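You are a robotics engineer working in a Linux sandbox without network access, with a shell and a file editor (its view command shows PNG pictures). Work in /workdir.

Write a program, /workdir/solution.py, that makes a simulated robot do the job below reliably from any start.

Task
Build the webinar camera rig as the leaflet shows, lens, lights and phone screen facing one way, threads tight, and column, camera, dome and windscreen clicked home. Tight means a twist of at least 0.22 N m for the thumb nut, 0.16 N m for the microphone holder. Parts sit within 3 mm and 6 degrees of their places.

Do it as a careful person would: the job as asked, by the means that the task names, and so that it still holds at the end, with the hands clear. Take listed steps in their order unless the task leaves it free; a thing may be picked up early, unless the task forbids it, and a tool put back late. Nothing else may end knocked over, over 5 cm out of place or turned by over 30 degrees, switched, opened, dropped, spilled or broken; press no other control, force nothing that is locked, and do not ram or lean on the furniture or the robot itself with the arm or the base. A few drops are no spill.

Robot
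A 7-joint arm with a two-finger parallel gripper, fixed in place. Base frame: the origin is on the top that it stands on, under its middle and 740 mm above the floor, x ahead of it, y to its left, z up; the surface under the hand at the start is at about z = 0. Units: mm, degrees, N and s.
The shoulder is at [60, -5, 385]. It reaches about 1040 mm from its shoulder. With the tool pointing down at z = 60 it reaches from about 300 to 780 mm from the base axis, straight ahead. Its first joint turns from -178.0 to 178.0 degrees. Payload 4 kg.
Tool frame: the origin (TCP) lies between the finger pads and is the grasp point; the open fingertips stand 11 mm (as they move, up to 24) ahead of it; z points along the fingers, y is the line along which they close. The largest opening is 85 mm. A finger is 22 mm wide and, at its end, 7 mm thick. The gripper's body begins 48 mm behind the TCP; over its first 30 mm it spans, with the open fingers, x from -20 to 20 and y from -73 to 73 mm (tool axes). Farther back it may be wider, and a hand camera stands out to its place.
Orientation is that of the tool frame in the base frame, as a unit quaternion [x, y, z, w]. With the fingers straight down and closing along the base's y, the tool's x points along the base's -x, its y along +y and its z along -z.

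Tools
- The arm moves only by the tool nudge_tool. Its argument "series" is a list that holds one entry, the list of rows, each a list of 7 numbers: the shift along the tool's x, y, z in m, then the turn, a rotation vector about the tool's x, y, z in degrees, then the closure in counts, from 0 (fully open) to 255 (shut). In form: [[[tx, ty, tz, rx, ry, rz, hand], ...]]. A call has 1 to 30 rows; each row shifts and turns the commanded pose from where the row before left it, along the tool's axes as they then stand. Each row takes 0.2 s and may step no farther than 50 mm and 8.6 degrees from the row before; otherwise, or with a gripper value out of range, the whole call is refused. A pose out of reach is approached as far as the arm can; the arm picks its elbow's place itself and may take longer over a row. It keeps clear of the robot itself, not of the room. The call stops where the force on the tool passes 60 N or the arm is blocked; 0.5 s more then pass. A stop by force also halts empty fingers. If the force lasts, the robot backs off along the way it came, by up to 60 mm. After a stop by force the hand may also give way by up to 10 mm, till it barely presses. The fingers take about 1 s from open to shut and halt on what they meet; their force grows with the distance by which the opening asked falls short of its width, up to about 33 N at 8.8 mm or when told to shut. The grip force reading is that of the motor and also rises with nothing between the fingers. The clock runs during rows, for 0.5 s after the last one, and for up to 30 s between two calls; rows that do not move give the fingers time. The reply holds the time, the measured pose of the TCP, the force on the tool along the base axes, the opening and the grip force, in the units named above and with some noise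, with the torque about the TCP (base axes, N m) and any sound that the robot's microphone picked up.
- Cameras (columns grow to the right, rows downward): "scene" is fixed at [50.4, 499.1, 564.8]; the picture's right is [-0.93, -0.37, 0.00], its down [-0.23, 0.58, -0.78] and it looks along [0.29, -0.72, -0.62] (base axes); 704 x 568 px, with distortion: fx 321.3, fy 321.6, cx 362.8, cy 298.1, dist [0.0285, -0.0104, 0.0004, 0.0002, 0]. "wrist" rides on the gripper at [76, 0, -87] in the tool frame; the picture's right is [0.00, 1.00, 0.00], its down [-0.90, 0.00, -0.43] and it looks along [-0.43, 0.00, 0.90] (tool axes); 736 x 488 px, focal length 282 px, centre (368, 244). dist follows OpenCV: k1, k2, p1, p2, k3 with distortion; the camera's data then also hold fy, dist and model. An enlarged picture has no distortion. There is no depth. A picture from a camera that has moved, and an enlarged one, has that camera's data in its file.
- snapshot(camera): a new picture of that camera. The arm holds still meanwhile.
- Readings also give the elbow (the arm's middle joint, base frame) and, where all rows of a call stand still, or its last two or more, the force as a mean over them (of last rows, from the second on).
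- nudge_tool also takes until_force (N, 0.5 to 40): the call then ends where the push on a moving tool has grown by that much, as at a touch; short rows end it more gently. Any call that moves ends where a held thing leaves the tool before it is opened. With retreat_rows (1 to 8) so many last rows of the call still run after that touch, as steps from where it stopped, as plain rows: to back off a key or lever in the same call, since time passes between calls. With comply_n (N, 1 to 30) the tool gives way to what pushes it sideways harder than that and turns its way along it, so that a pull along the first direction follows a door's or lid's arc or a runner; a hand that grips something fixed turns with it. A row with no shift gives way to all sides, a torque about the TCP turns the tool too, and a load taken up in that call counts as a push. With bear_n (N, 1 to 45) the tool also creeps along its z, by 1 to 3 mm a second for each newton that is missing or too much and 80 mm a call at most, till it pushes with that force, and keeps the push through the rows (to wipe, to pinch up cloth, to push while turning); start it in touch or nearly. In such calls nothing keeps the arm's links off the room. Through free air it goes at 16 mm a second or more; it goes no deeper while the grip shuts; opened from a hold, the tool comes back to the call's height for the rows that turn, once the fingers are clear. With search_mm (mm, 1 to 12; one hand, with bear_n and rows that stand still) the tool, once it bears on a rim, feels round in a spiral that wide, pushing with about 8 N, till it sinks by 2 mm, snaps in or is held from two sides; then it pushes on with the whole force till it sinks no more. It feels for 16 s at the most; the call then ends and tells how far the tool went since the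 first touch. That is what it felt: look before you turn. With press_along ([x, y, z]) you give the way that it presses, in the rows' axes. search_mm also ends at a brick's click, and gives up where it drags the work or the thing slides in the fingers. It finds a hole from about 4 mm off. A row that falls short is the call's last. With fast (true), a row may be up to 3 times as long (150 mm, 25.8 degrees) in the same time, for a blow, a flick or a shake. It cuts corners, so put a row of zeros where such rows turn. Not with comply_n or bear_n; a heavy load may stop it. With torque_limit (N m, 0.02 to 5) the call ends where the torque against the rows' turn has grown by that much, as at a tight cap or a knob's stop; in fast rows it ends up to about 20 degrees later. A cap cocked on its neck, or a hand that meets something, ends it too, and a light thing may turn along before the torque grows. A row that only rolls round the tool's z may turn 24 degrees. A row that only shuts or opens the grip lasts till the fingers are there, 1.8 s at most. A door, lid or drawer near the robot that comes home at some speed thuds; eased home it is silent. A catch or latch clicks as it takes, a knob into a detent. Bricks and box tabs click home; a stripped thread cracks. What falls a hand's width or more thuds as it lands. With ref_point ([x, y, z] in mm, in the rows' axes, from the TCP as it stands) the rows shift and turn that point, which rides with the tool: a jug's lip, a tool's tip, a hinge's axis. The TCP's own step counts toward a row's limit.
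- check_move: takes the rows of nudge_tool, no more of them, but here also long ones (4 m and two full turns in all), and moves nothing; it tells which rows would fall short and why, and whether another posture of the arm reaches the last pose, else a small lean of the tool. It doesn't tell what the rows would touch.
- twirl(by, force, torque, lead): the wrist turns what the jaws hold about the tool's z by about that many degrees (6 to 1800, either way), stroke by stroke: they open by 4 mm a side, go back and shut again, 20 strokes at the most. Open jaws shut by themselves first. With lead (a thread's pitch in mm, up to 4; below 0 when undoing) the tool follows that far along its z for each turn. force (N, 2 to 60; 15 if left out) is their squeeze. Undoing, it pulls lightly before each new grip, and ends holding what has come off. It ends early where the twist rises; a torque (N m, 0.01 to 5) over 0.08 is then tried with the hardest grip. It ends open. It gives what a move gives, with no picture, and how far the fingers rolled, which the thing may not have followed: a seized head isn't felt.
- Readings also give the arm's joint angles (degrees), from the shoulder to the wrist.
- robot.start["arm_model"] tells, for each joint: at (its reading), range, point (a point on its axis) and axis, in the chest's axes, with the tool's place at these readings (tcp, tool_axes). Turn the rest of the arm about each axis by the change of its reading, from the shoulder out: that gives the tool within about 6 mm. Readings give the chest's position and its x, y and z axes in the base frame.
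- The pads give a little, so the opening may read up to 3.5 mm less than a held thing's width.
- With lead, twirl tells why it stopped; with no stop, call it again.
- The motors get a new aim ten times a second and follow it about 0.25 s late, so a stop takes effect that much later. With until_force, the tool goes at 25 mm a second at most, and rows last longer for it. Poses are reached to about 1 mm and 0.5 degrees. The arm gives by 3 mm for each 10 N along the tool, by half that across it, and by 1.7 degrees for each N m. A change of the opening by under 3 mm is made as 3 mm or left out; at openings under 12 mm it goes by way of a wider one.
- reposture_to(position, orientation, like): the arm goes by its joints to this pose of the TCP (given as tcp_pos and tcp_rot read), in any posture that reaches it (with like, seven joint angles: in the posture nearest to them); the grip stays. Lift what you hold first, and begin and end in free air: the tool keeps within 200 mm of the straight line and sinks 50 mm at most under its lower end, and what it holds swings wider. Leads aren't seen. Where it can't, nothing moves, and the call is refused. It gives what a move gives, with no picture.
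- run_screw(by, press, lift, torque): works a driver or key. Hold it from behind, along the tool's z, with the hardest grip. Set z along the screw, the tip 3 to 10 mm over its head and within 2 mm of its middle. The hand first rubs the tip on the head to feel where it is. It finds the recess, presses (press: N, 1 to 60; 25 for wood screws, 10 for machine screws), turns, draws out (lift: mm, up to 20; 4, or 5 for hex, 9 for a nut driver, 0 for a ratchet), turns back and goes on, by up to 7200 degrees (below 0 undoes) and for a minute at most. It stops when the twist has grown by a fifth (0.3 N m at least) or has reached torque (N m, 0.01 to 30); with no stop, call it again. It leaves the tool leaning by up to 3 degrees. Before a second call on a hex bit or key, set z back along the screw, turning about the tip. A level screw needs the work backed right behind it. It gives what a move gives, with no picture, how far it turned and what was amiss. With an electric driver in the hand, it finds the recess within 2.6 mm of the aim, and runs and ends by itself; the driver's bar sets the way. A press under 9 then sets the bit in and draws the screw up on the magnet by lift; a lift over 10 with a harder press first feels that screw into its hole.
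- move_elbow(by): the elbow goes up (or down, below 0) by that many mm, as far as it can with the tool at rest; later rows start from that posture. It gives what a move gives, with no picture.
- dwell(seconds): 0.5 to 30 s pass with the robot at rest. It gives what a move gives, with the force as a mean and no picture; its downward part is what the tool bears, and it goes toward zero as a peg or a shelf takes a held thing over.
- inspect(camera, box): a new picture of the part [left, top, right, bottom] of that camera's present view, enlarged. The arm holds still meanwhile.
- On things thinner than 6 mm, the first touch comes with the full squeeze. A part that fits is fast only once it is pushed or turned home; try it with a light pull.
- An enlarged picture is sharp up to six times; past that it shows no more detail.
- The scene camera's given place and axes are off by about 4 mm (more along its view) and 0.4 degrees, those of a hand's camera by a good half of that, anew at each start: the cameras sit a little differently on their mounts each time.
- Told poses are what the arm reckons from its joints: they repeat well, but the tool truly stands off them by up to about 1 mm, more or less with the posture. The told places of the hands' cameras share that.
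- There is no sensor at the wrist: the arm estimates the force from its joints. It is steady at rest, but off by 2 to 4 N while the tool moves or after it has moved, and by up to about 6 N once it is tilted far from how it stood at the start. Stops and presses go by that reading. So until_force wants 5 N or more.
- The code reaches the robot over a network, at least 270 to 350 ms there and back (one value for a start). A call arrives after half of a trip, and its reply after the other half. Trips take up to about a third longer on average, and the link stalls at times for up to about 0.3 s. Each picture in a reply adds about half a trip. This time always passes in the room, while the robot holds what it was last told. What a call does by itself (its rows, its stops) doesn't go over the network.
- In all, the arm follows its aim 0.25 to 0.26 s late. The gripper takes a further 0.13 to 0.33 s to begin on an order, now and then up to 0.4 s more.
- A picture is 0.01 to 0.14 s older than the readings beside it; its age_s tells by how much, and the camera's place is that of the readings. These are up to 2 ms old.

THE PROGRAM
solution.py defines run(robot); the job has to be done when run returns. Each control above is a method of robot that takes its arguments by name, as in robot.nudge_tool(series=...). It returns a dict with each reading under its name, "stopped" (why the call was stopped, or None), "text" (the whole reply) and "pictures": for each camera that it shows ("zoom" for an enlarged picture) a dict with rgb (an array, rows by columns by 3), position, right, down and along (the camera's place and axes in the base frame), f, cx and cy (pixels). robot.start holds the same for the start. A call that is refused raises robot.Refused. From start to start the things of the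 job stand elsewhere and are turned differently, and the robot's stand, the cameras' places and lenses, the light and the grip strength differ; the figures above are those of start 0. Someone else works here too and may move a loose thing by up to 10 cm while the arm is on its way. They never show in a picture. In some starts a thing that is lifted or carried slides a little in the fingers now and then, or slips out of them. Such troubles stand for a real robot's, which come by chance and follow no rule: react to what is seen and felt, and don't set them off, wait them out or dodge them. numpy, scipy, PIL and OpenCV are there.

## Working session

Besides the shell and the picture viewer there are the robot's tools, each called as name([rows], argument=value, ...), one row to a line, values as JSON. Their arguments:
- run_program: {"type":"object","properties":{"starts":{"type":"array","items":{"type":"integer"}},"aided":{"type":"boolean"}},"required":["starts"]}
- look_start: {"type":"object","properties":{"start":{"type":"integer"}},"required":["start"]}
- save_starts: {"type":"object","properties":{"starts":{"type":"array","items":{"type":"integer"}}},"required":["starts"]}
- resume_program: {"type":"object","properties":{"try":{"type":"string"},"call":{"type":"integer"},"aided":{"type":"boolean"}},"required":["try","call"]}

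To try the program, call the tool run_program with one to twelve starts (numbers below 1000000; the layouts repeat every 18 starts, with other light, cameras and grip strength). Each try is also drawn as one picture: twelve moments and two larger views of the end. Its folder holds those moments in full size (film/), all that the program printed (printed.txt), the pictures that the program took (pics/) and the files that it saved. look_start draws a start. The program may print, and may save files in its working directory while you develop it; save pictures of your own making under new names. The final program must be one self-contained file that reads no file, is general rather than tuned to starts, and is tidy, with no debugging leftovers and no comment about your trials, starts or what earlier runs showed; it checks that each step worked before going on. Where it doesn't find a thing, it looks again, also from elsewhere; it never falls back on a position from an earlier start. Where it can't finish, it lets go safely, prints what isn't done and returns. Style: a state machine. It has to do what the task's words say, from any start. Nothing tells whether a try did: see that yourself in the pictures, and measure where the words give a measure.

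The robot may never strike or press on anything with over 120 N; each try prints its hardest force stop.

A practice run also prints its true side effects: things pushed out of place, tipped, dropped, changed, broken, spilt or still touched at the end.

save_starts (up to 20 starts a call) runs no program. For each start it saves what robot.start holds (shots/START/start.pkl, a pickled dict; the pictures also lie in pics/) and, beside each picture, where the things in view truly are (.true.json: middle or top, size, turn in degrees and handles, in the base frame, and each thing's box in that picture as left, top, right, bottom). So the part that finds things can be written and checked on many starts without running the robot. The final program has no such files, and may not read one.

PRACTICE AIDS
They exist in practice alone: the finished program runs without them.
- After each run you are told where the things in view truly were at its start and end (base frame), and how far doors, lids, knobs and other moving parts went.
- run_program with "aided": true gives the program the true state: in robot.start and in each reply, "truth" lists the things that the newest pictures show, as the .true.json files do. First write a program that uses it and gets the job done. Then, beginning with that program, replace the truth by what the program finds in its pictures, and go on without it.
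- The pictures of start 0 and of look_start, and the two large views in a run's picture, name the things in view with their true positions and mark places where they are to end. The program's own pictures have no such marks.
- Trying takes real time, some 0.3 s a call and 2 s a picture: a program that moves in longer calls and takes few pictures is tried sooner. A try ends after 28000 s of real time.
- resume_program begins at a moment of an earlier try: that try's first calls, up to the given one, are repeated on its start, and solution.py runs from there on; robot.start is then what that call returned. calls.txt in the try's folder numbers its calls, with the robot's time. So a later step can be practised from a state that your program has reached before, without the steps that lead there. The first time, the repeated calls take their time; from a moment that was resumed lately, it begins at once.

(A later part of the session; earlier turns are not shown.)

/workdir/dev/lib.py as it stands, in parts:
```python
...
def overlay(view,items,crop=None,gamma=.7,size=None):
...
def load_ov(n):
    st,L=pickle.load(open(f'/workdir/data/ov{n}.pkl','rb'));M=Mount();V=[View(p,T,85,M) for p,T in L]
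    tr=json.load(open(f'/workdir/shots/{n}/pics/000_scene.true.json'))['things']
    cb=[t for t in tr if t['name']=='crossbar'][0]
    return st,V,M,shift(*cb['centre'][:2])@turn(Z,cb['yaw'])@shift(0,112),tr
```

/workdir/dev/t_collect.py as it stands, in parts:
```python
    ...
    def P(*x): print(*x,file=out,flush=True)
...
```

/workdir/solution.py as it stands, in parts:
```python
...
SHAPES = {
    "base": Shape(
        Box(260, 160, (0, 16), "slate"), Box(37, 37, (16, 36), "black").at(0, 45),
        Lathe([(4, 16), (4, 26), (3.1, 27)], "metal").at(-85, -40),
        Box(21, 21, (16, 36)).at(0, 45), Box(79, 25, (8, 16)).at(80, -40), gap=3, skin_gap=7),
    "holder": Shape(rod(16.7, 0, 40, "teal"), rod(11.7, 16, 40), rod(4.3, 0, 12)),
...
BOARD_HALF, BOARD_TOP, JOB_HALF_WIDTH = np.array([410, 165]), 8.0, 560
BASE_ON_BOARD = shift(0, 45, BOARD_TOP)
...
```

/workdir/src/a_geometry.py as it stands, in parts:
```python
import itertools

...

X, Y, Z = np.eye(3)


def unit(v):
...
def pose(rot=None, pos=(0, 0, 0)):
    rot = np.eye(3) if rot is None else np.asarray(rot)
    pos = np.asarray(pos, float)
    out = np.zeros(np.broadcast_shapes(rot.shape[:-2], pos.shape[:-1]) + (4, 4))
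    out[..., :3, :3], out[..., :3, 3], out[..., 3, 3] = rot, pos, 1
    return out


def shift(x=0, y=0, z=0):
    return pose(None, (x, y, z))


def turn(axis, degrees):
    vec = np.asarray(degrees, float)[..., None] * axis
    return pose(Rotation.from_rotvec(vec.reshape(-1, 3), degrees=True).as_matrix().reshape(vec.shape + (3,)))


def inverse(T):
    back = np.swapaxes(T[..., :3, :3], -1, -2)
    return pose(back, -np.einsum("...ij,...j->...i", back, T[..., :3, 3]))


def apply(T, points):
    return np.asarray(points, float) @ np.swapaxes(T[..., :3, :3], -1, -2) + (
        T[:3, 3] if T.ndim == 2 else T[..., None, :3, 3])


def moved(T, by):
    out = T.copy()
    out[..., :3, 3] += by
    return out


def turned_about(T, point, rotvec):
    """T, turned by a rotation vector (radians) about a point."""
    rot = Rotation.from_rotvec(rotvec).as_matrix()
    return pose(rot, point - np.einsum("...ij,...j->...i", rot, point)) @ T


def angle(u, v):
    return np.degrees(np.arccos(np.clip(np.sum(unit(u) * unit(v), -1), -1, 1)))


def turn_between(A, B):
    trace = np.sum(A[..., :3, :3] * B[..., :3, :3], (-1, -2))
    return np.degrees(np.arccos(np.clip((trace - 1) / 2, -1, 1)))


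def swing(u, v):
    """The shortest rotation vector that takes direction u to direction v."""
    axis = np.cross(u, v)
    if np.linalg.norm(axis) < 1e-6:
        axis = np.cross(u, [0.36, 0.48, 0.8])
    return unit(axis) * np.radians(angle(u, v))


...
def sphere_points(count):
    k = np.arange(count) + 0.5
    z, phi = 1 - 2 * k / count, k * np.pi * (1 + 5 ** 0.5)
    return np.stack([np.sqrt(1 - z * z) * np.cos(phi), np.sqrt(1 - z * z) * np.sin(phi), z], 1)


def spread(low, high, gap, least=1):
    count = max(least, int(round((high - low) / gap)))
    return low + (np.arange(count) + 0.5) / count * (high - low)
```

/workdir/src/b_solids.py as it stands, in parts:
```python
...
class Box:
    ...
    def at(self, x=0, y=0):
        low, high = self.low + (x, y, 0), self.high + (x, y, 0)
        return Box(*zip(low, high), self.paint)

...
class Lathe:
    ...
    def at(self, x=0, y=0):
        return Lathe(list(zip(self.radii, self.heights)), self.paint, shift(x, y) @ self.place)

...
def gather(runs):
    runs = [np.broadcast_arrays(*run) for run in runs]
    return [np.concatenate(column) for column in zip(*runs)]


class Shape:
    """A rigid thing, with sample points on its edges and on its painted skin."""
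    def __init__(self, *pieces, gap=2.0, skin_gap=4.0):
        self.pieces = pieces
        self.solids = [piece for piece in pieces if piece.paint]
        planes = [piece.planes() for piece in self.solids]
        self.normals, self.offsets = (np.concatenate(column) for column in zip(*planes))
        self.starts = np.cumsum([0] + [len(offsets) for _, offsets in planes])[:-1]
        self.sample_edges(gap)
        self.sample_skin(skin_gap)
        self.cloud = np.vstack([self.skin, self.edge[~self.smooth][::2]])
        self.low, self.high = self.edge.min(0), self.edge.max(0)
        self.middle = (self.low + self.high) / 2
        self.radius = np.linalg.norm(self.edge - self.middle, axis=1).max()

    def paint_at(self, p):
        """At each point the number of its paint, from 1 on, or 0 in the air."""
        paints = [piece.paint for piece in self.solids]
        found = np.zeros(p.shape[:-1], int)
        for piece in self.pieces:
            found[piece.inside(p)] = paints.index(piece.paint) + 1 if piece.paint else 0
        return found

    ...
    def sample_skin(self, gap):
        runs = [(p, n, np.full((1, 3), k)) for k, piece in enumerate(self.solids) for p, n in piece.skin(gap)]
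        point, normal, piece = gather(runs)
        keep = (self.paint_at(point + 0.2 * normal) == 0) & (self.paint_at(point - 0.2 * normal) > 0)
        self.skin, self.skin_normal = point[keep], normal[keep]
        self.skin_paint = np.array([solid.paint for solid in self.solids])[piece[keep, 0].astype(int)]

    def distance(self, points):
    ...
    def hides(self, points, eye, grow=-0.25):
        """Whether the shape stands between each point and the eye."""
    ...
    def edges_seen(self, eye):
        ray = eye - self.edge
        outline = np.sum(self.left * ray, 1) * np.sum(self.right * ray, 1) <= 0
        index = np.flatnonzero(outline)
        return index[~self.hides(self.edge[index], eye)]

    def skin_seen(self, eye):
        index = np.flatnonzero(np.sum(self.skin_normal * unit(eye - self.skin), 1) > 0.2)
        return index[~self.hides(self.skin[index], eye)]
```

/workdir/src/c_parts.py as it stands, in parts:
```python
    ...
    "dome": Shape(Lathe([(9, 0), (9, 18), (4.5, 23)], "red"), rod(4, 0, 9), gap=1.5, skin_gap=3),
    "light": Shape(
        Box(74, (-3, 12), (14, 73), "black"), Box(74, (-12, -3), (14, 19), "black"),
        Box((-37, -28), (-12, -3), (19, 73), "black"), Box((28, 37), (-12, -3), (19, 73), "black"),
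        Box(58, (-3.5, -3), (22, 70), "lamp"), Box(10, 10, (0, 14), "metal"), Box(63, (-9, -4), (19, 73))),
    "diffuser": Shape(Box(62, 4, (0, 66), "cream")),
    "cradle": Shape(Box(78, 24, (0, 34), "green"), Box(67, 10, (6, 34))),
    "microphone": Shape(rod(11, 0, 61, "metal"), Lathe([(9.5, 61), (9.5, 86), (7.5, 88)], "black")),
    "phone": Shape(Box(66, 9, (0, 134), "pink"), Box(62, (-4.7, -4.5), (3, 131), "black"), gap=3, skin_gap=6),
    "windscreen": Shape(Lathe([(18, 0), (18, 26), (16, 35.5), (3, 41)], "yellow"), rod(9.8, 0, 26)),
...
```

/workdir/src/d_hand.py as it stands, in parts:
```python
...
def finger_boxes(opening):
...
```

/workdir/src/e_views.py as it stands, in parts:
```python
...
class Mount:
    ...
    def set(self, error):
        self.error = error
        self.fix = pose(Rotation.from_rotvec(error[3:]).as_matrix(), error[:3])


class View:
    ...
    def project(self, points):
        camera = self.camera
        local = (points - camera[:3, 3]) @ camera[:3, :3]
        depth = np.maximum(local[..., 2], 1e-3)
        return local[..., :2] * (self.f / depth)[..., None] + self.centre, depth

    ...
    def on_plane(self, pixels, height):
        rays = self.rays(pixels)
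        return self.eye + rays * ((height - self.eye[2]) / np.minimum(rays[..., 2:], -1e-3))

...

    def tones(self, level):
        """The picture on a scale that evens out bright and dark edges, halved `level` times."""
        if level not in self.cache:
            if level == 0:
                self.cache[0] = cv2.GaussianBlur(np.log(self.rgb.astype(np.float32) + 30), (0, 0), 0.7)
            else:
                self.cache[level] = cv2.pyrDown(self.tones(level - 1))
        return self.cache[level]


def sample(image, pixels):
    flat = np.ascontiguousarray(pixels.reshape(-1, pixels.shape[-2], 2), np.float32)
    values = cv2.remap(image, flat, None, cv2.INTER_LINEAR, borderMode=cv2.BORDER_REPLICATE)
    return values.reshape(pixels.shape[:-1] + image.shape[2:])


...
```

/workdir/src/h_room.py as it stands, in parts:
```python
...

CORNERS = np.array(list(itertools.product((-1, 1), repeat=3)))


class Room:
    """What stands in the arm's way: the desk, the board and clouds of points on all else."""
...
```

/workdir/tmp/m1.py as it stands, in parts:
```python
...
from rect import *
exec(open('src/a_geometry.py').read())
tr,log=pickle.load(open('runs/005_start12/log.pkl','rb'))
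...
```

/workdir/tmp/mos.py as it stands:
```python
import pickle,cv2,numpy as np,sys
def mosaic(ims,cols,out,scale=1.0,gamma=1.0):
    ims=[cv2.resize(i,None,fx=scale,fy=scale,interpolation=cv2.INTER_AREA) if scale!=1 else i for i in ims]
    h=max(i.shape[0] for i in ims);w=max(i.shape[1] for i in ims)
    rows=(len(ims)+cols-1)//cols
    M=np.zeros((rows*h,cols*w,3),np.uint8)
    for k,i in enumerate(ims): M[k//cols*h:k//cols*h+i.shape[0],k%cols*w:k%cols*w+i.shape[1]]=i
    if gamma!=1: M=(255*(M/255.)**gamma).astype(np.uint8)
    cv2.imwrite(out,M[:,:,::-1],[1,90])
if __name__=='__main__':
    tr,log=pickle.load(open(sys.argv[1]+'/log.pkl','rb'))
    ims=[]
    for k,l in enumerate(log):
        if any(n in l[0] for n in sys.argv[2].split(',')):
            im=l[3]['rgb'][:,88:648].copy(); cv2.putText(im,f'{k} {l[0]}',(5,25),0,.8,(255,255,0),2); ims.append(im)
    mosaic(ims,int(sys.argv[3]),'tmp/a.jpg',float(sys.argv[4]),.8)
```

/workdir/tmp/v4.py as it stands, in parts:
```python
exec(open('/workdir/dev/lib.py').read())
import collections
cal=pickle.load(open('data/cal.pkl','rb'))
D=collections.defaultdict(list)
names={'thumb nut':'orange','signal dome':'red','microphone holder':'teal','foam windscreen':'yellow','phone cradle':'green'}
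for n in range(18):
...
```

View /workdir/tmp/a.jpg

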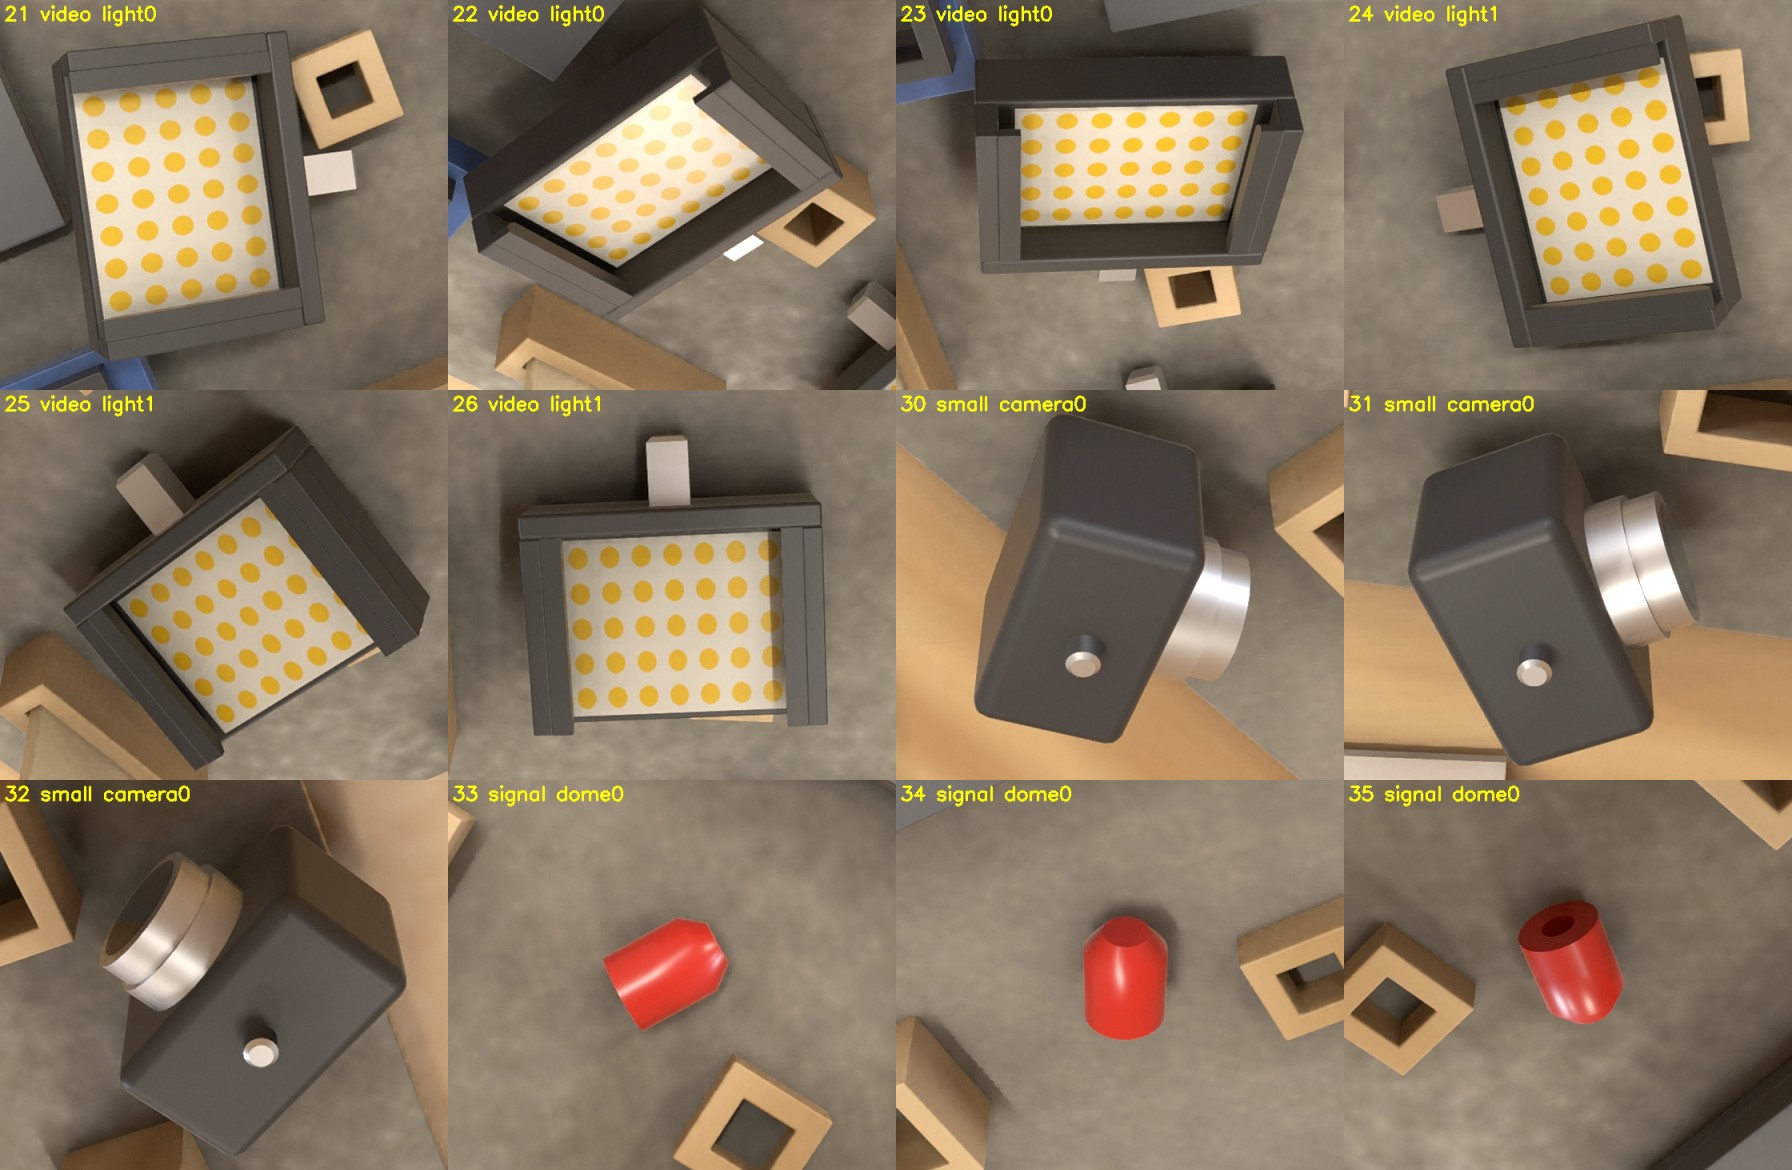

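```bash
cd /workdir && python3 - <<'EOF'
s=open('src/c_parts.py').read()
a=s.index('    "light": Shape(');b=s.index('    "diffuser"')
s=s[:a]+'''    "light": Shape(
        Box(74, (-2, 12), (18, 73), "black"), Box(74, (-12, -2), (18, 23), "black"),
        Box((-37, -27), (-12, -2), (23, 73), "black"), Box((27, 37), (-12, -2), (23, 73), "black"),
        Box(60, (-2, -1), (24, 72), "lamp"), Box(10, 10, (0, 18), "metal"), Box(63.4, (-8, -2), (23, 73))),
'''+s[b:]
s=s.replace('Box(62, (-4.7, -4.5), (3, 131), "black")','Box(62, (-4.5, -3.5), (3, 131), "black")')
open('src/c_parts.py','w').write(s)
s=open('src/b_solids.py').read()
s=s.replace('''        keep = (self.paint_at(point + 0.2 * normal) == 0) & (self.paint_at(point - 0.2 * normal) > 0)
        self.skin, self.skin_normal = point[keep], normal[keep]
        self.skin_paint = np.array([solid.paint for solid in self.solids])[piece[keep, 0].astype(int)]
''','''        keep = (self.paint_at(point + 0.2 * normal) == 0) & (self.paint_at(point - 0.2 * normal) == paint[:, 0])
        self.skin, self.skin_normal, self.skin_paint = point[keep], normal[keep], paint[keep, 0] - 1
''')
s=s.replace('''        runs = [(p, n, np.full((1, 3), k)) for k, piece in enumerate(self.solids) for p, n in piece.skin(gap)]
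        point, normal, piece = gather(runs)
''','''        point, normal, paint = gather((p, n, np.full((1, 3), self.paints.index(piece.paint) + 1))
                                      for piece in self.solids for p, n in piece.skin(gap))
''')
s=s.replace('''        paints = [piece.paint for piece in self.solids]
        found''','''        found''').replace("= paints.index(piece.paint) + 1 if","= self.paints.index(piece.paint) + 1 if")
s=s.replace('''        planes = [piece.planes()''','''        self.paints = list(dict.fromkeys(piece.paint for piece in self.solids))
        planes = [piece.planes()''')
s+='''    @functools.cached_property
    def looks(self):
        """For each of SIGHTS, equally many seen points on edges and skin, and how much of each is seen."""
        rows = []
        for sight in SIGHTS:
            eye = self.middle + sight * max(350, 5 * self.radius)
            edge, skin = self.edges_seen(eye), self.skin_seen(eye)
            length = np.linalg.norm(np.cross(self.tangent[edge], sight), axis=1)
            area = np.maximum(self.skin_normal[skin] @ sight, 0)
            edge, skin = edge[drawn(length, 120)], skin[drawn(area, 90)]
            rows.append((self.edge[edge], self.tangent[edge], self.skin[skin], self.skin_paint[skin],
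                         length.sum(), area.sum()))
        edge, tangent, skin, paint, length, area = (np.array(column, np.float32) for column in zip(*rows))
        return edge, tangent, skin, paint, length / length.mean(), area / area.mean()


SIGHTS = sphere_points(140)


def drawn(weights, count):
    """So many indices, spread evenly by weight."""
    return np.searchsorted(np.cumsum(weights), spread(0, weights.sum(), weights.sum() / count))


'''
s=s.replace("self.hides(self.skin[index], eye)]\n\n\n    @func","self.hides(self.skin[index], eye)]\n\n    @func")
open('src/b_solids.py','w').write(s)
s=open('src/a_geometry.py').read().replace("import itertools","import functools\nimport itertools")
open('src/a_geometry.py','w').write(s)
EOF
cat > src/f_search.py <<'EOF'
# ------------------------------------------------- what pictures say of poses

# Hue, its tolerance and the least saturation, all against the grey of the mat.
HUES = {"red": (-8, 24, 0.45), "orange": (-54, 15, 0.6), "yellow": (-82, 14, 0.55), "green": (-141, 20, 0.3),
        "teal": (177, 20, 0.3), "blue": (123, 25, 0.25), "pink": (10, 40, 0.12), "wood": (-55, 22, 0.24)}


def ramp(values, low, high):
    return np.clip((values - low) / (high - low), 0, 1)


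def paint_evidence(tones, paint):
    """From -1 to 1, how much each pixel speaks for the paint."""
    light, red, blue = tones.mean(-1), tones[..., 0] - tones[..., 1], tones[..., 2] - tones[..., 1]
    chroma = np.hypot(red, blue)
    grey = ramp(chroma, 0.3, 0.16)
    if paint in HUES:
        hue, tolerance, least = HUES[paint]
        off = np.abs((np.degrees(np.arctan2(blue, red)) - hue + 180) % 360 - 180)
        return 2 * ramp(off, 1.3 * tolerance, 0.7 * tolerance) * ramp(chroma, 0.8 * least, 1.2 * least) - 1
    if paint == "black":
        return 1.7 * ramp(chroma, 0.45, 0.25) * ramp(2 * np.minimum(blue, 0.12) - light, 0.1, 0.55) - 0.9
    if paint == "metal":
        return grey * (0.6 + 0.8 * ramp(np.abs(light), 0.12, 0.5)) - 0.7
    if paint == "white":
        return 2 * grey * ramp(light, 0.2, 0.5) - 1
    if paint == "lamp":
        return 2 * ramp(tones[..., 1], 0.05, 0.45) * ramp(red, 0.45, 0.3) - 1
    if paint == "cream":
        return 1.6 * ramp(red, 0.2, 0.1) * ramp(light - blue, 0.1, 0.35) * ramp(chroma, 0.5, 0.35) - 0.8
    return 0.8 * grey - 0.5


class Evidence:
    """A view's maps of paints and of edge directions, at any blur."""

    def __init__(self, view, grey, distance):
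        self.view, self.maps = view, {}
        self.level = int(np.clip(np.log2(view.f / distance / 1.4), 0, 2))
        self.per_mm = view.f / distance / 2 ** self.level
        self.free = self.halved(view.free, self.level)
        self.tones = np.log(self.halved(view.rgb.astype(np.float32), self.level) + 4) - grey.astype(np.float32)

    @staticmethod
    def halved(image, times):
        for _ in range(times):
            image = cv2.pyrDown(image)
        return image

    def edges(self):
        """Thin edges as vectors of twice their angle, so that texture cancels out when blurred."""
        tones = self.view.tones(self.level)
        dx, dy = (cv2.Sobel(tones, -1, *order, scale=1 / 8) for order in ((1, 0), (0, 1)))
        dx, dy = (2 * d - d.mean(-1, keepdims=True) for d in (dx, dy))
        field = np.dstack([np.mean(dx * dx - dy * dy, -1), np.mean(2 * dx * dy, -1)])
        power = np.linalg.norm(field, axis=-1) + 1e-9
        half = np.arctan2(field[..., 1], field[..., 0]) / 2
        grid = np.dstack(np.meshgrid(*map(np.arange, power.shape[::-1])))
        step = np.dstack([np.cos(half), np.sin(half)])
        crest = (power >= sample(power, grid + step)) & (power > sample(power, grid - step))
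        return -field * (crest * self.free / (power + 0.028 ** 2))[..., None]

    def blurred(self, what, mm):
        """The map of the edges or of some paints, one under the other, and its pixels per pixel of the view."""
        if (what, 0) not in self.maps:
            self.maps[what, 0] = [self.edges()] if what == "edges" else [
                paint_evidence(self.tones, paint) * self.free for paint in what]
        if (what, mm) not in self.maps:
            sigma = max(mm * self.per_mm, 0.8)
            times = int(max(np.log2(sigma), 0))
            maps = [cv2.GaussianBlur(self.halved(m, times), (0, 0), 0.85 * sigma / 2 ** times) for m in self.maps[what, 0]]
            gain = 2.5 * sigma if what == "edges" else 1
            maps = [cv2.copyMakeBorder(m * np.float32(gain), 1, 1, 1, 1, cv2.BORDER_CONSTANT) for m in maps]
            self.maps[what, mm] = np.vstack(maps), maps[0].shape[1::-1], 0.5 ** (self.level + times)
        return self.maps[what, mm]

    def read(self, what, mm, flat, layer=0):
        """The map's values at points given on the camera's unit plane."""
        image, size, scale = self.blurred(what, mm)
        x, y = (np.clip(flat[k] * np.float32(self.view.f * scale) + np.float32(self.view.centre[k] * scale + 1),
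                        0, size[k] - 1) for k in (0, 1))
        return cv2.remap(image, x, y + layer * size[1], cv2.INTER_LINEAR)

    def score(self, shape, poses, mm, stride=1):
        """How well the shape at each pose explains the picture's edges and paints."""
        edge, tangent, skin, paint, length, area = shape.looks
        seen = inverse(self.view.camera) @ poses
        sight = np.argmax((inverse(seen)[:, :3, 3] - shape.middle) @ SIGHTS.T, 1)
        rot, pos = seen[:, :3, :3].astype(np.float32), seen[:, :3, 3:].astype(np.float32)

        def turned(points):
            return np.moveaxis(rot @ np.swapaxes(points[sight, ::stride], 1, 2), 1, 0)

        def flattened(points):
            p = turned(points) + np.moveaxis(pos, 1, 0)
            return p[:2] / np.maximum(p[2], 1)

        flat, way = flattened(edge), turned(tangent)
        dx, dy = way[:2] - flat * way[2]
        field = self.read("edges", mm, flat)
        along = (field[..., 0] * (dx * dx - dy * dy) + field[..., 1] * 2 * dx * dy) / (dx * dx + dy * dy + 1e-6)
        paints = self.read(tuple(shape.paints), 0.6 * mm, flattened(skin), paint[sight, ::stride])
        return (np.clip(along, -0.3, 1).mean(1) - 0.1) * length[sight] + 0.5 * paints.mean(1) * area[sight]


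def scores(shape, poses, evidence, mm, stride=1):
    batches = np.array_split(poses, len(poses) // 3000 + 1)
    return np.concatenate([np.mean([e.score(shape, batch, mm, stride) for e in evidence], 0) for batch in batches])


def distinct(shape, poses, merits, count, apart):
    """The best poses of which no two are alike."""
    order = np.argsort(-merits)[:400 * count]
    marks = apply(poses[order], np.array([shape.middle, shape.middle + Z * shape.radius, shape.middle + Y * shape.radius]))
    marks = marks[:, :2] if shape.round else marks
    left, chosen = np.ones(len(order), bool), []
    while left.any() and len(chosen) < count:
        k = left.argmax()
        chosen.append(order[k])
        left &= np.linalg.norm(marks - marks[k], axis=2).max(1) > apart
    return poses[chosen]


def evolve(shape, poses, rate, schedule, freedom=np.eye(6), brood=40):
    """Improves each pose by random steps; the schedule lists blur and step, in mm. `rate` takes poses and blur."""
    random = np.random.default_rng(0)
    rows = np.arange(len(poses))
    for blur, step in schedule:
        steps = random.normal(size=(len(poses), brood, 6)) * (random.random((len(poses), brood, 6)) < 0.55)
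        steps *= step * random.uniform(0.3, 1.2, (len(poses), brood, 1))
        steps[:, 0] = 0
        steps = (steps @ freedom).reshape(-1, 6)
        parents = np.repeat(poses, brood, 0)
        young = moved(turned_about(parents, apply(parents, shape.middle[None])[:, 0], steps[:, 3:] * 1.4 / shape.radius),
                      steps[:, :3])
        merits = rate(young, blur).reshape(-1, brood)
        poses = young.reshape(-1, brood, 4, 4)[rows, merits.argmax(1)]
    return poses, merits.max(1)


def standings(ups, step, round_shape):
    """Orientations with each of the shape's directions `ups` pointing up, turned all round in steps."""
    found = []
    for up in ups:
        yaws = np.arange(0, 360, 360 if round_shape and abs(up[2]) > 0.99 else step)
        found.append(turn(Z, yaws) @ pose(Rotation.from_rotvec(swing(up, Z)).as_matrix()))
    return np.concatenate(found)


EOF
python3 - <<'EOF'
s=open('/workdir/src/b_solids.py').read()
s=s.replace('''        self.paints = list(''','''        self.round = all(isinstance(piece, Lathe) for piece in pieces)
        self.paints = list(''')
open('/workdir/src/b_solids.py','w').write(s)
s=open('/workdir/src/e_views.py').read()
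s=s.replace('''    def tones(self, level):''','''    @functools.cached_property
    def free(self):
        """A mask of the pixels that the hand doesn't cover."""
        mask = np.ones(self.rgb.shape[:2], np.float32)
        for box in finger_boxes(self.opening) if self.tool is not None else ():
            corners = apply(self.tool, (box.low + box.high) / 2 + ((box.high - box.low) / 2 + 1.5) * CORNERS)
            cv2.fillConvexPoly(mask, cv2.convexHull(np.clip(self.project(corners)[0], -3e4, 3e4).astype(np.int32)), 0)
        return mask

    def tones(self, level):''')
open('/workdir/src/e_views.py','w').write(s)
s=open('/workdir/src/h_room.py').read()
s=s.replace('''CORNERS = np.array(list(itertools.product((-1, 1), repeat=3)))


''','')
open('/workdir/src/h_room.py','w').write(s)
s=open('/workdir/src/a_geometry.py').read()
s=s.replace('''X, Y, Z = np.eye(3)
''','''X, Y, Z = np.eye(3)
CORNERS = np.array(list(itertools.product((-1, 1), repeat=3)))
''')
open('/workdir/src/a_geometry.py','w').write(s)
EOF
timeout 20 python3 - <<'EOF'
import json,collections,numpy as np
D=collections.defaultdict(list)
for s in range(18):
    for t in json.load(open(f'/workdir/shots/{s}/pics/000_scene.true.json'))['things']:
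        D[t['name']].append(f"{s}:t{t['tilt']}z{t['foot_top_z'][0]:.0f}-{t['foot_top_z'][1]:.0f}")
for k in ['video light','square column','small camera','pencil microphone','thumb nut','microphone holder','phone cradle','foam windscreen']: print(k,' '.join(D[k]))
EOF
```

```text
video light 0:t65z1-55 0:t90z8-32 1:t100z-5-38 1:t90z8-32 2:t0z9-82 2:t95z0-39 3:t90z8-32 3:t98z0-39 4:t0z9-82 4:t90z8-32 5:t90z24-48 5:t90z8-32 6:t72z3-56 6:t65z1-54 7:t93z0-37 7:t90z8-59 8:t101z-3-38 8:t90z8-32 9:t91z0-34 9:t90z8-32 10:t101z-2-38 10:t90z8-32 11:t92z0-36 11:t90z8-32 12:t90z8-53 12:t90z8-32 13:t94z0-37 13:t90z8-32 14:t90z8-58 14:t90z8-32 15:t90z8-57 15:t90z8-32 16:t27z-7-92 16:t90z8-32 17:t90z8-32 17:t97z0-40
square column 0:t86z0-46 1:t81z-12-49 2:t86z0-46 3:t85z-3-47 4:t86z-8-38 5:t86z0-46 6:t81z-10-51 7:t86z0-46 8:t87z2-45 9:t86z0-46 10:t91z7-47 11:t86z0-46 12:t86z0-46 13:t86z0-46 14:t86z0-46 15:t86z0-46 16:t90z0-36 17:t84z-6-47
small camera 0:t0z8-63 1:t0z0-55 2:t0z8-63 3:t0z8-63 4:t0z8-63 5:t0z8-63 6:t0z8-63 7:t0z8-63 8:t0z0-55 9:t3z7-66 10:t0z8-63 11:t0z8-63 12:t0z9-64 13:t0z8-63 14:t0z8-63 15:t0z8-63 16:t0z8-63 17:t0z8-63
pencil microphone 0:t0z8-96 1:t0z8-96 2:t0z8-96 3:t0z8-96 4:t0z8-96 5:t0z8-96 6:t69z-3-54 7:t0z8-96 8:t0z8-96 9:t0z8-96 10:t0z8-96 11:t0z8-96 12:t0z8-96 13:t0z8-96 14:t0z8-96 15:t0z0-88 16:t0z8-96 17:t90z-5-26
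thumb nut 0:t0z8-26 1:t9z-1-22 2:t0z8-26 3:t0z8-26 4:t9z-2-23 5:t0z8-26 6:t9z-2-23 7:t0z8-26 8:t0z8-26 9:t0z8-26 10:t0z8-26 11:t9z-2-23 12:t0z8-26 13:t9z-1-22 14:t0z8-26 15:t0z8-26 16:t0z8-26 17:t0z8-26
microphone holder 0:t0z8-48 1:t0z8-48 2:t0z8-48 3:t23z0-51 4:t0z8-48 5:t0z8-48 6:t0z8-48 7:t0z8-48 8:t0z8-48 9:t0z8-48 10:t0z8-48 11:t0z8-48 12:t0z8-48 13:t0z8-48 14:t0z8-48 15:t0z8-48 16:t0z8-48 17:t0z8-48
phone cradle 0:t0z8-42 1:t0z8-42 2:t0z8-42 3:t0z8-42 4:t0z8-42 5:t90z0-24 6:t9z0-46 7:t0z8-42 8:t13z0-46 9:t0z8-42 10:t0z8-42 11:t0z8-42 12:t0z8-42 13:t0z8-42 14:t0z8-42 15:t90z0-24 16:t0z8-42 17:t0z8-42
foam windscreen 0:t0z8-49 1:t0z8-49 2:t87z-7-42 3:t0z8-49 4:t0z8-49 5:t0z8-49 6:t0z8-49 7:t0z8-49 8:t20z-1-51 9:t0z8-49 10:t89z-7-42 11:t89z-7-42 12:t0z8-49 13:t17z-1-51 14:t16z-2-50 15:t88z-7-42 16:t0z8-49 17:t0z8-49
```

```bash
cd /workdir && cat > src/j_finding.py <<'EOF'
# ----------------------------------------------------------- finding things

def tilts(*degrees):
    return [np.array([np.sin(a), 0, np.cos(a)]) for a in np.radians(degrees)]


ANY_WAY_UP = [X, -X, Y, -Y, Z, -Z, *sphere_points(30)]
# For each kind: the paint that gives it away, and its directions that may point up when it lies about.
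CLUES = {
    "holder": ("teal", tilts(0, 25, 90, 155, 180)), "column": (None, tilts(0, 86)),
    "crossbar": ("blue", [Z, -Z]), "washer": ("white", tilts(0, 25, 90)), "nut": ("orange", tilts(0, 25, 90)),
    "camera": ("black", ANY_WAY_UP), "dome": ("red", tilts(0, 70, 90, 110, 180)), "light": ("black", ANY_WAY_UP),
    "diffuser": ("cream", [Z, Y, X]), "cradle": ("green", ANY_WAY_UP), "microphone": (None, tilts(0, 70, 90, 105, 180)),
    "phone": (None, [Z, Y, -Y]), "windscreen": ("yellow", tilts(0, 25, 70, 90, 110, 180)),
}
COARSE_TO_FINE = [(4, 5), (4, 4), (2.5, 3), (2.5, 3), (2.5, 2), (1.5, 2), (1.5, 1.5), (1.5, 1)]
FINE = [(1.5, 2), (1.5, 1.5), (1.5, 1), (0.8, 1), (0.8, 0.7), (0.8, 0.5), (0.8, 0.3)]


class Relief:
    """A height map of the desk with the known things on it."""

    CELL, CORNER, SIZE = 2.0, np.array([-600, -300]), (300, 600)

    def __init__(self, board, things):
        self.to_board = inverse(board)
        heights = np.zeros(self.SIZE, np.float32)
        for shape, T in [(MAT, board), *things]:
            own = np.zeros_like(heights)
            points = apply(self.to_board @ T, shape.cloud)
            cells = np.clip(((points[:, :2] - self.CORNER) / self.CELL).round().astype(int), 0, np.array(self.SIZE[::-1]) - 1)
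            np.maximum.at(own, (cells[:, 1], cells[:, 0]), points[:, 2])
            span = int(shape.skin_gap / self.CELL) + 2 | 1
            heights = np.maximum(heights, cv2.morphologyEx(own, cv2.MORPH_CLOSE, np.ones((span, span))))
        self.low, self.high = cv2.erode(heights, np.ones((3, 3))), cv2.dilate(heights, np.ones((3, 3)))

    def under(self, points, heights):
        cells = (apply(self.to_board, points)[..., :2] - self.CORNER) / self.CELL
        return sample(heights, cells)

    def misfit(self, shape, poses):
        """A penalty for poses that sink into what is there, or float over it."""
        points = apply(poses, shape.edge[::len(shape.edge) // 70 + 1])
        sunk = np.clip(self.under(points, self.low) - points[..., 2] - 1.5, 0, 10).mean(1)
        afloat = np.clip((points[..., 2] - self.under(points, self.high)).min(1) - 3, 0, 15)
        return 0.25 * sunk + 0.015 * afloat


def mat_grey(view, board, usual):
    """The mat's colour in a view, which tells its exposure and its cast."""
    pixels = np.dstack(np.meshgrid(*(np.arange(6, n, 12) for n in view.size))).reshape(-1, 2)
    pixels = pixels[view.free[pixels[:, 1], pixels[:, 0]] > 0]
    tones = np.log(cv2.blur(view.rgb, (5, 5))[pixels[:, 1], pixels[:, 0]] + 4.0)
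    spots = np.abs(apply(inverse(board @ shift(0, 45)), view.on_plane(pixels, BOARD_TOP))[:, :2])
    on_mat = np.all(np.abs(apply(inverse(board), view.on_plane(pixels, BOARD_TOP))[:, :2]) < BOARD_HALF, 1)
    on_mat &= np.any(spots > (140, 90), 1)
    casts = tones - tones.mean(1, keepdims=True)
    if usual is not None:
        on_mat &= np.linalg.norm(casts - usual, axis=1) < 0.08
    if on_mat.sum() < 150:
        return (USUAL_CAST if usual is None else usual) + np.percentile(tones.mean(1), 55)
    return np.median(casts[on_mat], 0) + np.percentile(tones[on_mat].mean(1), 60)


USUAL_CAST = np.array([0.13, 0.0, -0.13])


def search(kind, evidence, relief, spots, seeds=(), count=1):
    """The likeliest poses of a part that rests at one of the spots, with their scores, the best first."""
    shape, (paint, ups) = SHAPES[kind], CLUES[kind]
    spots = np.column_stack([spots[:, :2], np.minimum(relief.under(spots[None], relief.low)[0], 24)])
    if paint:
        middles = spots + Z * np.clip(np.min(shape.high - shape.low) / 1.5, 0, 22)
        votes = 0
        for e in evidence:
            local = apply(inverse(e.view.camera), middles)
            flat = (local[:, :2] / np.maximum(local[:, 2:], 1)).T[:, None].astype(np.float32)
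            votes = votes + e.read((paint,), 4, flat)[0]
            if kind == "light":
                votes = votes + np.maximum(e.read(("lamp",), 4, flat)[0] - e.read((paint,), 4, flat)[0], 0)
        spots = spots[np.argsort(-votes)[:int(shape.radius ** 2 / 12 * count) + 25]]
    turns = standings(ups, np.clip(700 / shape.radius, 9, 24), shape.round)
    rests = moved(turns, -apply(turns, shape.middle[None])[:, 0] * (1, 1, 0) - apply(turns, shape.edge).min(1) * Z)
    poses = pose(None, spots)[:, None] @ rests
    poses = poses.reshape(-1, 4, 4)
    if len(poses) > 120000:
        poses = poses[np.random.default_rng(0).choice(len(poses), 120000, replace=False)]

    def rate(tried, blur):
        return scores(shape, tried, evidence, blur) - relief.misfit(shape, tried)

    poses = poses[np.argsort(-scores(shape, poses, evidence, 4, stride=3))[:4000]]
    poses = distinct(shape, poses, rate(poses, 4), 24 * count, 0.3 * shape.radius)
    poses, merits = evolve(shape, poses, rate, COARSE_TO_FINE)
    poses = np.array([*distinct(shape, poses, merits, 6 * count, 0.2 * shape.radius), *seeds])
    poses, merits = evolve(shape, poses, rate, FINE)
    order = np.argsort(-merits)
    return poses[order], merits[order]


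EOF
sed -i 's/        self.pieces = pieces$/        self.pieces, self.skin_gap = pieces, skin_gap/' src/b_solids.py
cat > tmp/s1.py <<'EOF'
exec(open('/workdir/dev/lib.py').read())
cal=pickle.load(open('data/cal.pkl','rb'))
TN={'holder':'microphone holder','nut':'thumb nut','dome':'signal dome','windscreen':'foam windscreen','cradle':'phone cradle','camera':'small camera','light':'video light','microphone':'pencil microphone','column':'square column'}
ims=[];out={}
for n in eval(sys.argv[1]):
    st,V,M,B,tr=load_ov(n);M.set(cal[n])
    known=[(RACK,B),(SHAPES['base'],B@BASE_ON_BOARD),(SHAPES['crossbar'],B@shift(0,-82,20)),(SHAPES['phone'],B@shift(320,85,8)),(SHAPES['diffuser'],B@shift(320,-120,8)),(SHAPES['diffuser'],B@shift(210,-120,8))]
    G=np.array([mat_grey(v,B,None) for v in V]);usual=np.median(G-G.mean(1,keepdims=True),0)
    E=[Evidence(v,mat_grey(v,B,usual),np.linalg.norm(v.eye-v.on_plane(v.size*[.5,.3],20))) for v in V]
    rel=Relief(B,known);line=f'{n}: '
    for kind in (sys.argv[2].split(',') if len(sys.argv)>2 else TN):
        right=kind in('light','cradle');xs=np.arange(60,470,6) if right else np.arange(-480,-60,6)
        spots=apply(B,np.array([(x,y,0) for x in xs for y in np.arange(-215,225,6)]))
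        ev=[e for e in E if (apply(inverse(B),e.view.on_plane(e.view.size*[.5,.25],20))[0])*(1 if right else -1)>120]
        t=time.time();P,m=search(kind,ev,rel,spots,count=2 if kind=='light' else 1);sh=SHAPES[kind]
        c=apply(P,sh.middle[None])[:,0];k2=[0]+([int(np.argmax(np.linalg.norm(c-c[0],axis=1)>35))] if kind=='light' else [])
        for k in k2:
            T=P[k];tt=min((t for t in tr if t['name']==TN[kind]),key=lambda t:np.linalg.norm(c[k]-t['centre']))
            err=np.linalg.norm(c[k]-tt['centre']);dt=angle(T[:3,2],Z)-tt['tilt']
            alt=[mm for p,mm in zip(P,m) if np.linalg.norm(apply(p,sh.middle)-c[k])<20 and (angle(p[:3,2],T[:3,2])>30 or (not sh.round and kind in('light','camera') and turn_between(p,T)>30))]
            bad=err>4 or abs(dt)>7
            line+=f"{kind[:4]} {m[k]:.2f}/{max(alt,default=0):.2f} "+(f"**e{err:.0f} t{dt:.0f}** " if bad else '')
            out[n,kind,k>0]=T
            if bad or len(sys.argv)>3:
                for e in ev[:3]:
                    im=overlay(e.view,[(sh,T)],1.5,size=200);cv2.putText(im,f'{n} {kind}',(2,14),0,.5,(255,255,0));ims.append(im)
        line+=f'({time.time()-t:.1f}s) '
    print(line,flush=True)
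if ims: mosaic(ims,9,'tmp/a.jpg')
pickle.dump(out,open('tmp/found.pkl','wb'))
EOF
timeout 550 python3 tmp/s1.py [0,15] holder,nut,dome,windscreen,cradle,camera,light,microphone,column all
```

```text
0: hold 1.15/1.03 (1.3s) nut 0.79/0.72 (0.6s) dome 0.97/0.68 (0.6s) wind 0.78/0.46 (0.7s) crad 1.43/1.21 (2.6s) came 0.58/0.51 (2.3s) ligh 1.30/0.66 ligh 0.98/0.82 (3.0s) micr 0.36/0.00 **e198 t68** (2.3s) colu 0.66/0.00 **e6 t0** (2.1s) 
15: hold 1.16/1.10 (1.1s) nut 0.71/0.30 (0.4s) dome 0.90/0.66 (0.5s) wind 1.04/0.74 (0.7s) crad 0.50/0.47 (3.4s) came 0.62/0.58 (2.8s) ligh 1.22/0.00 ligh 0.87/0.00 (2.8s) micr 0.37/0.00 **e266 t84** (2.1s) colu 0.78/0.38 **e4 t-0** (2.0s) 
```

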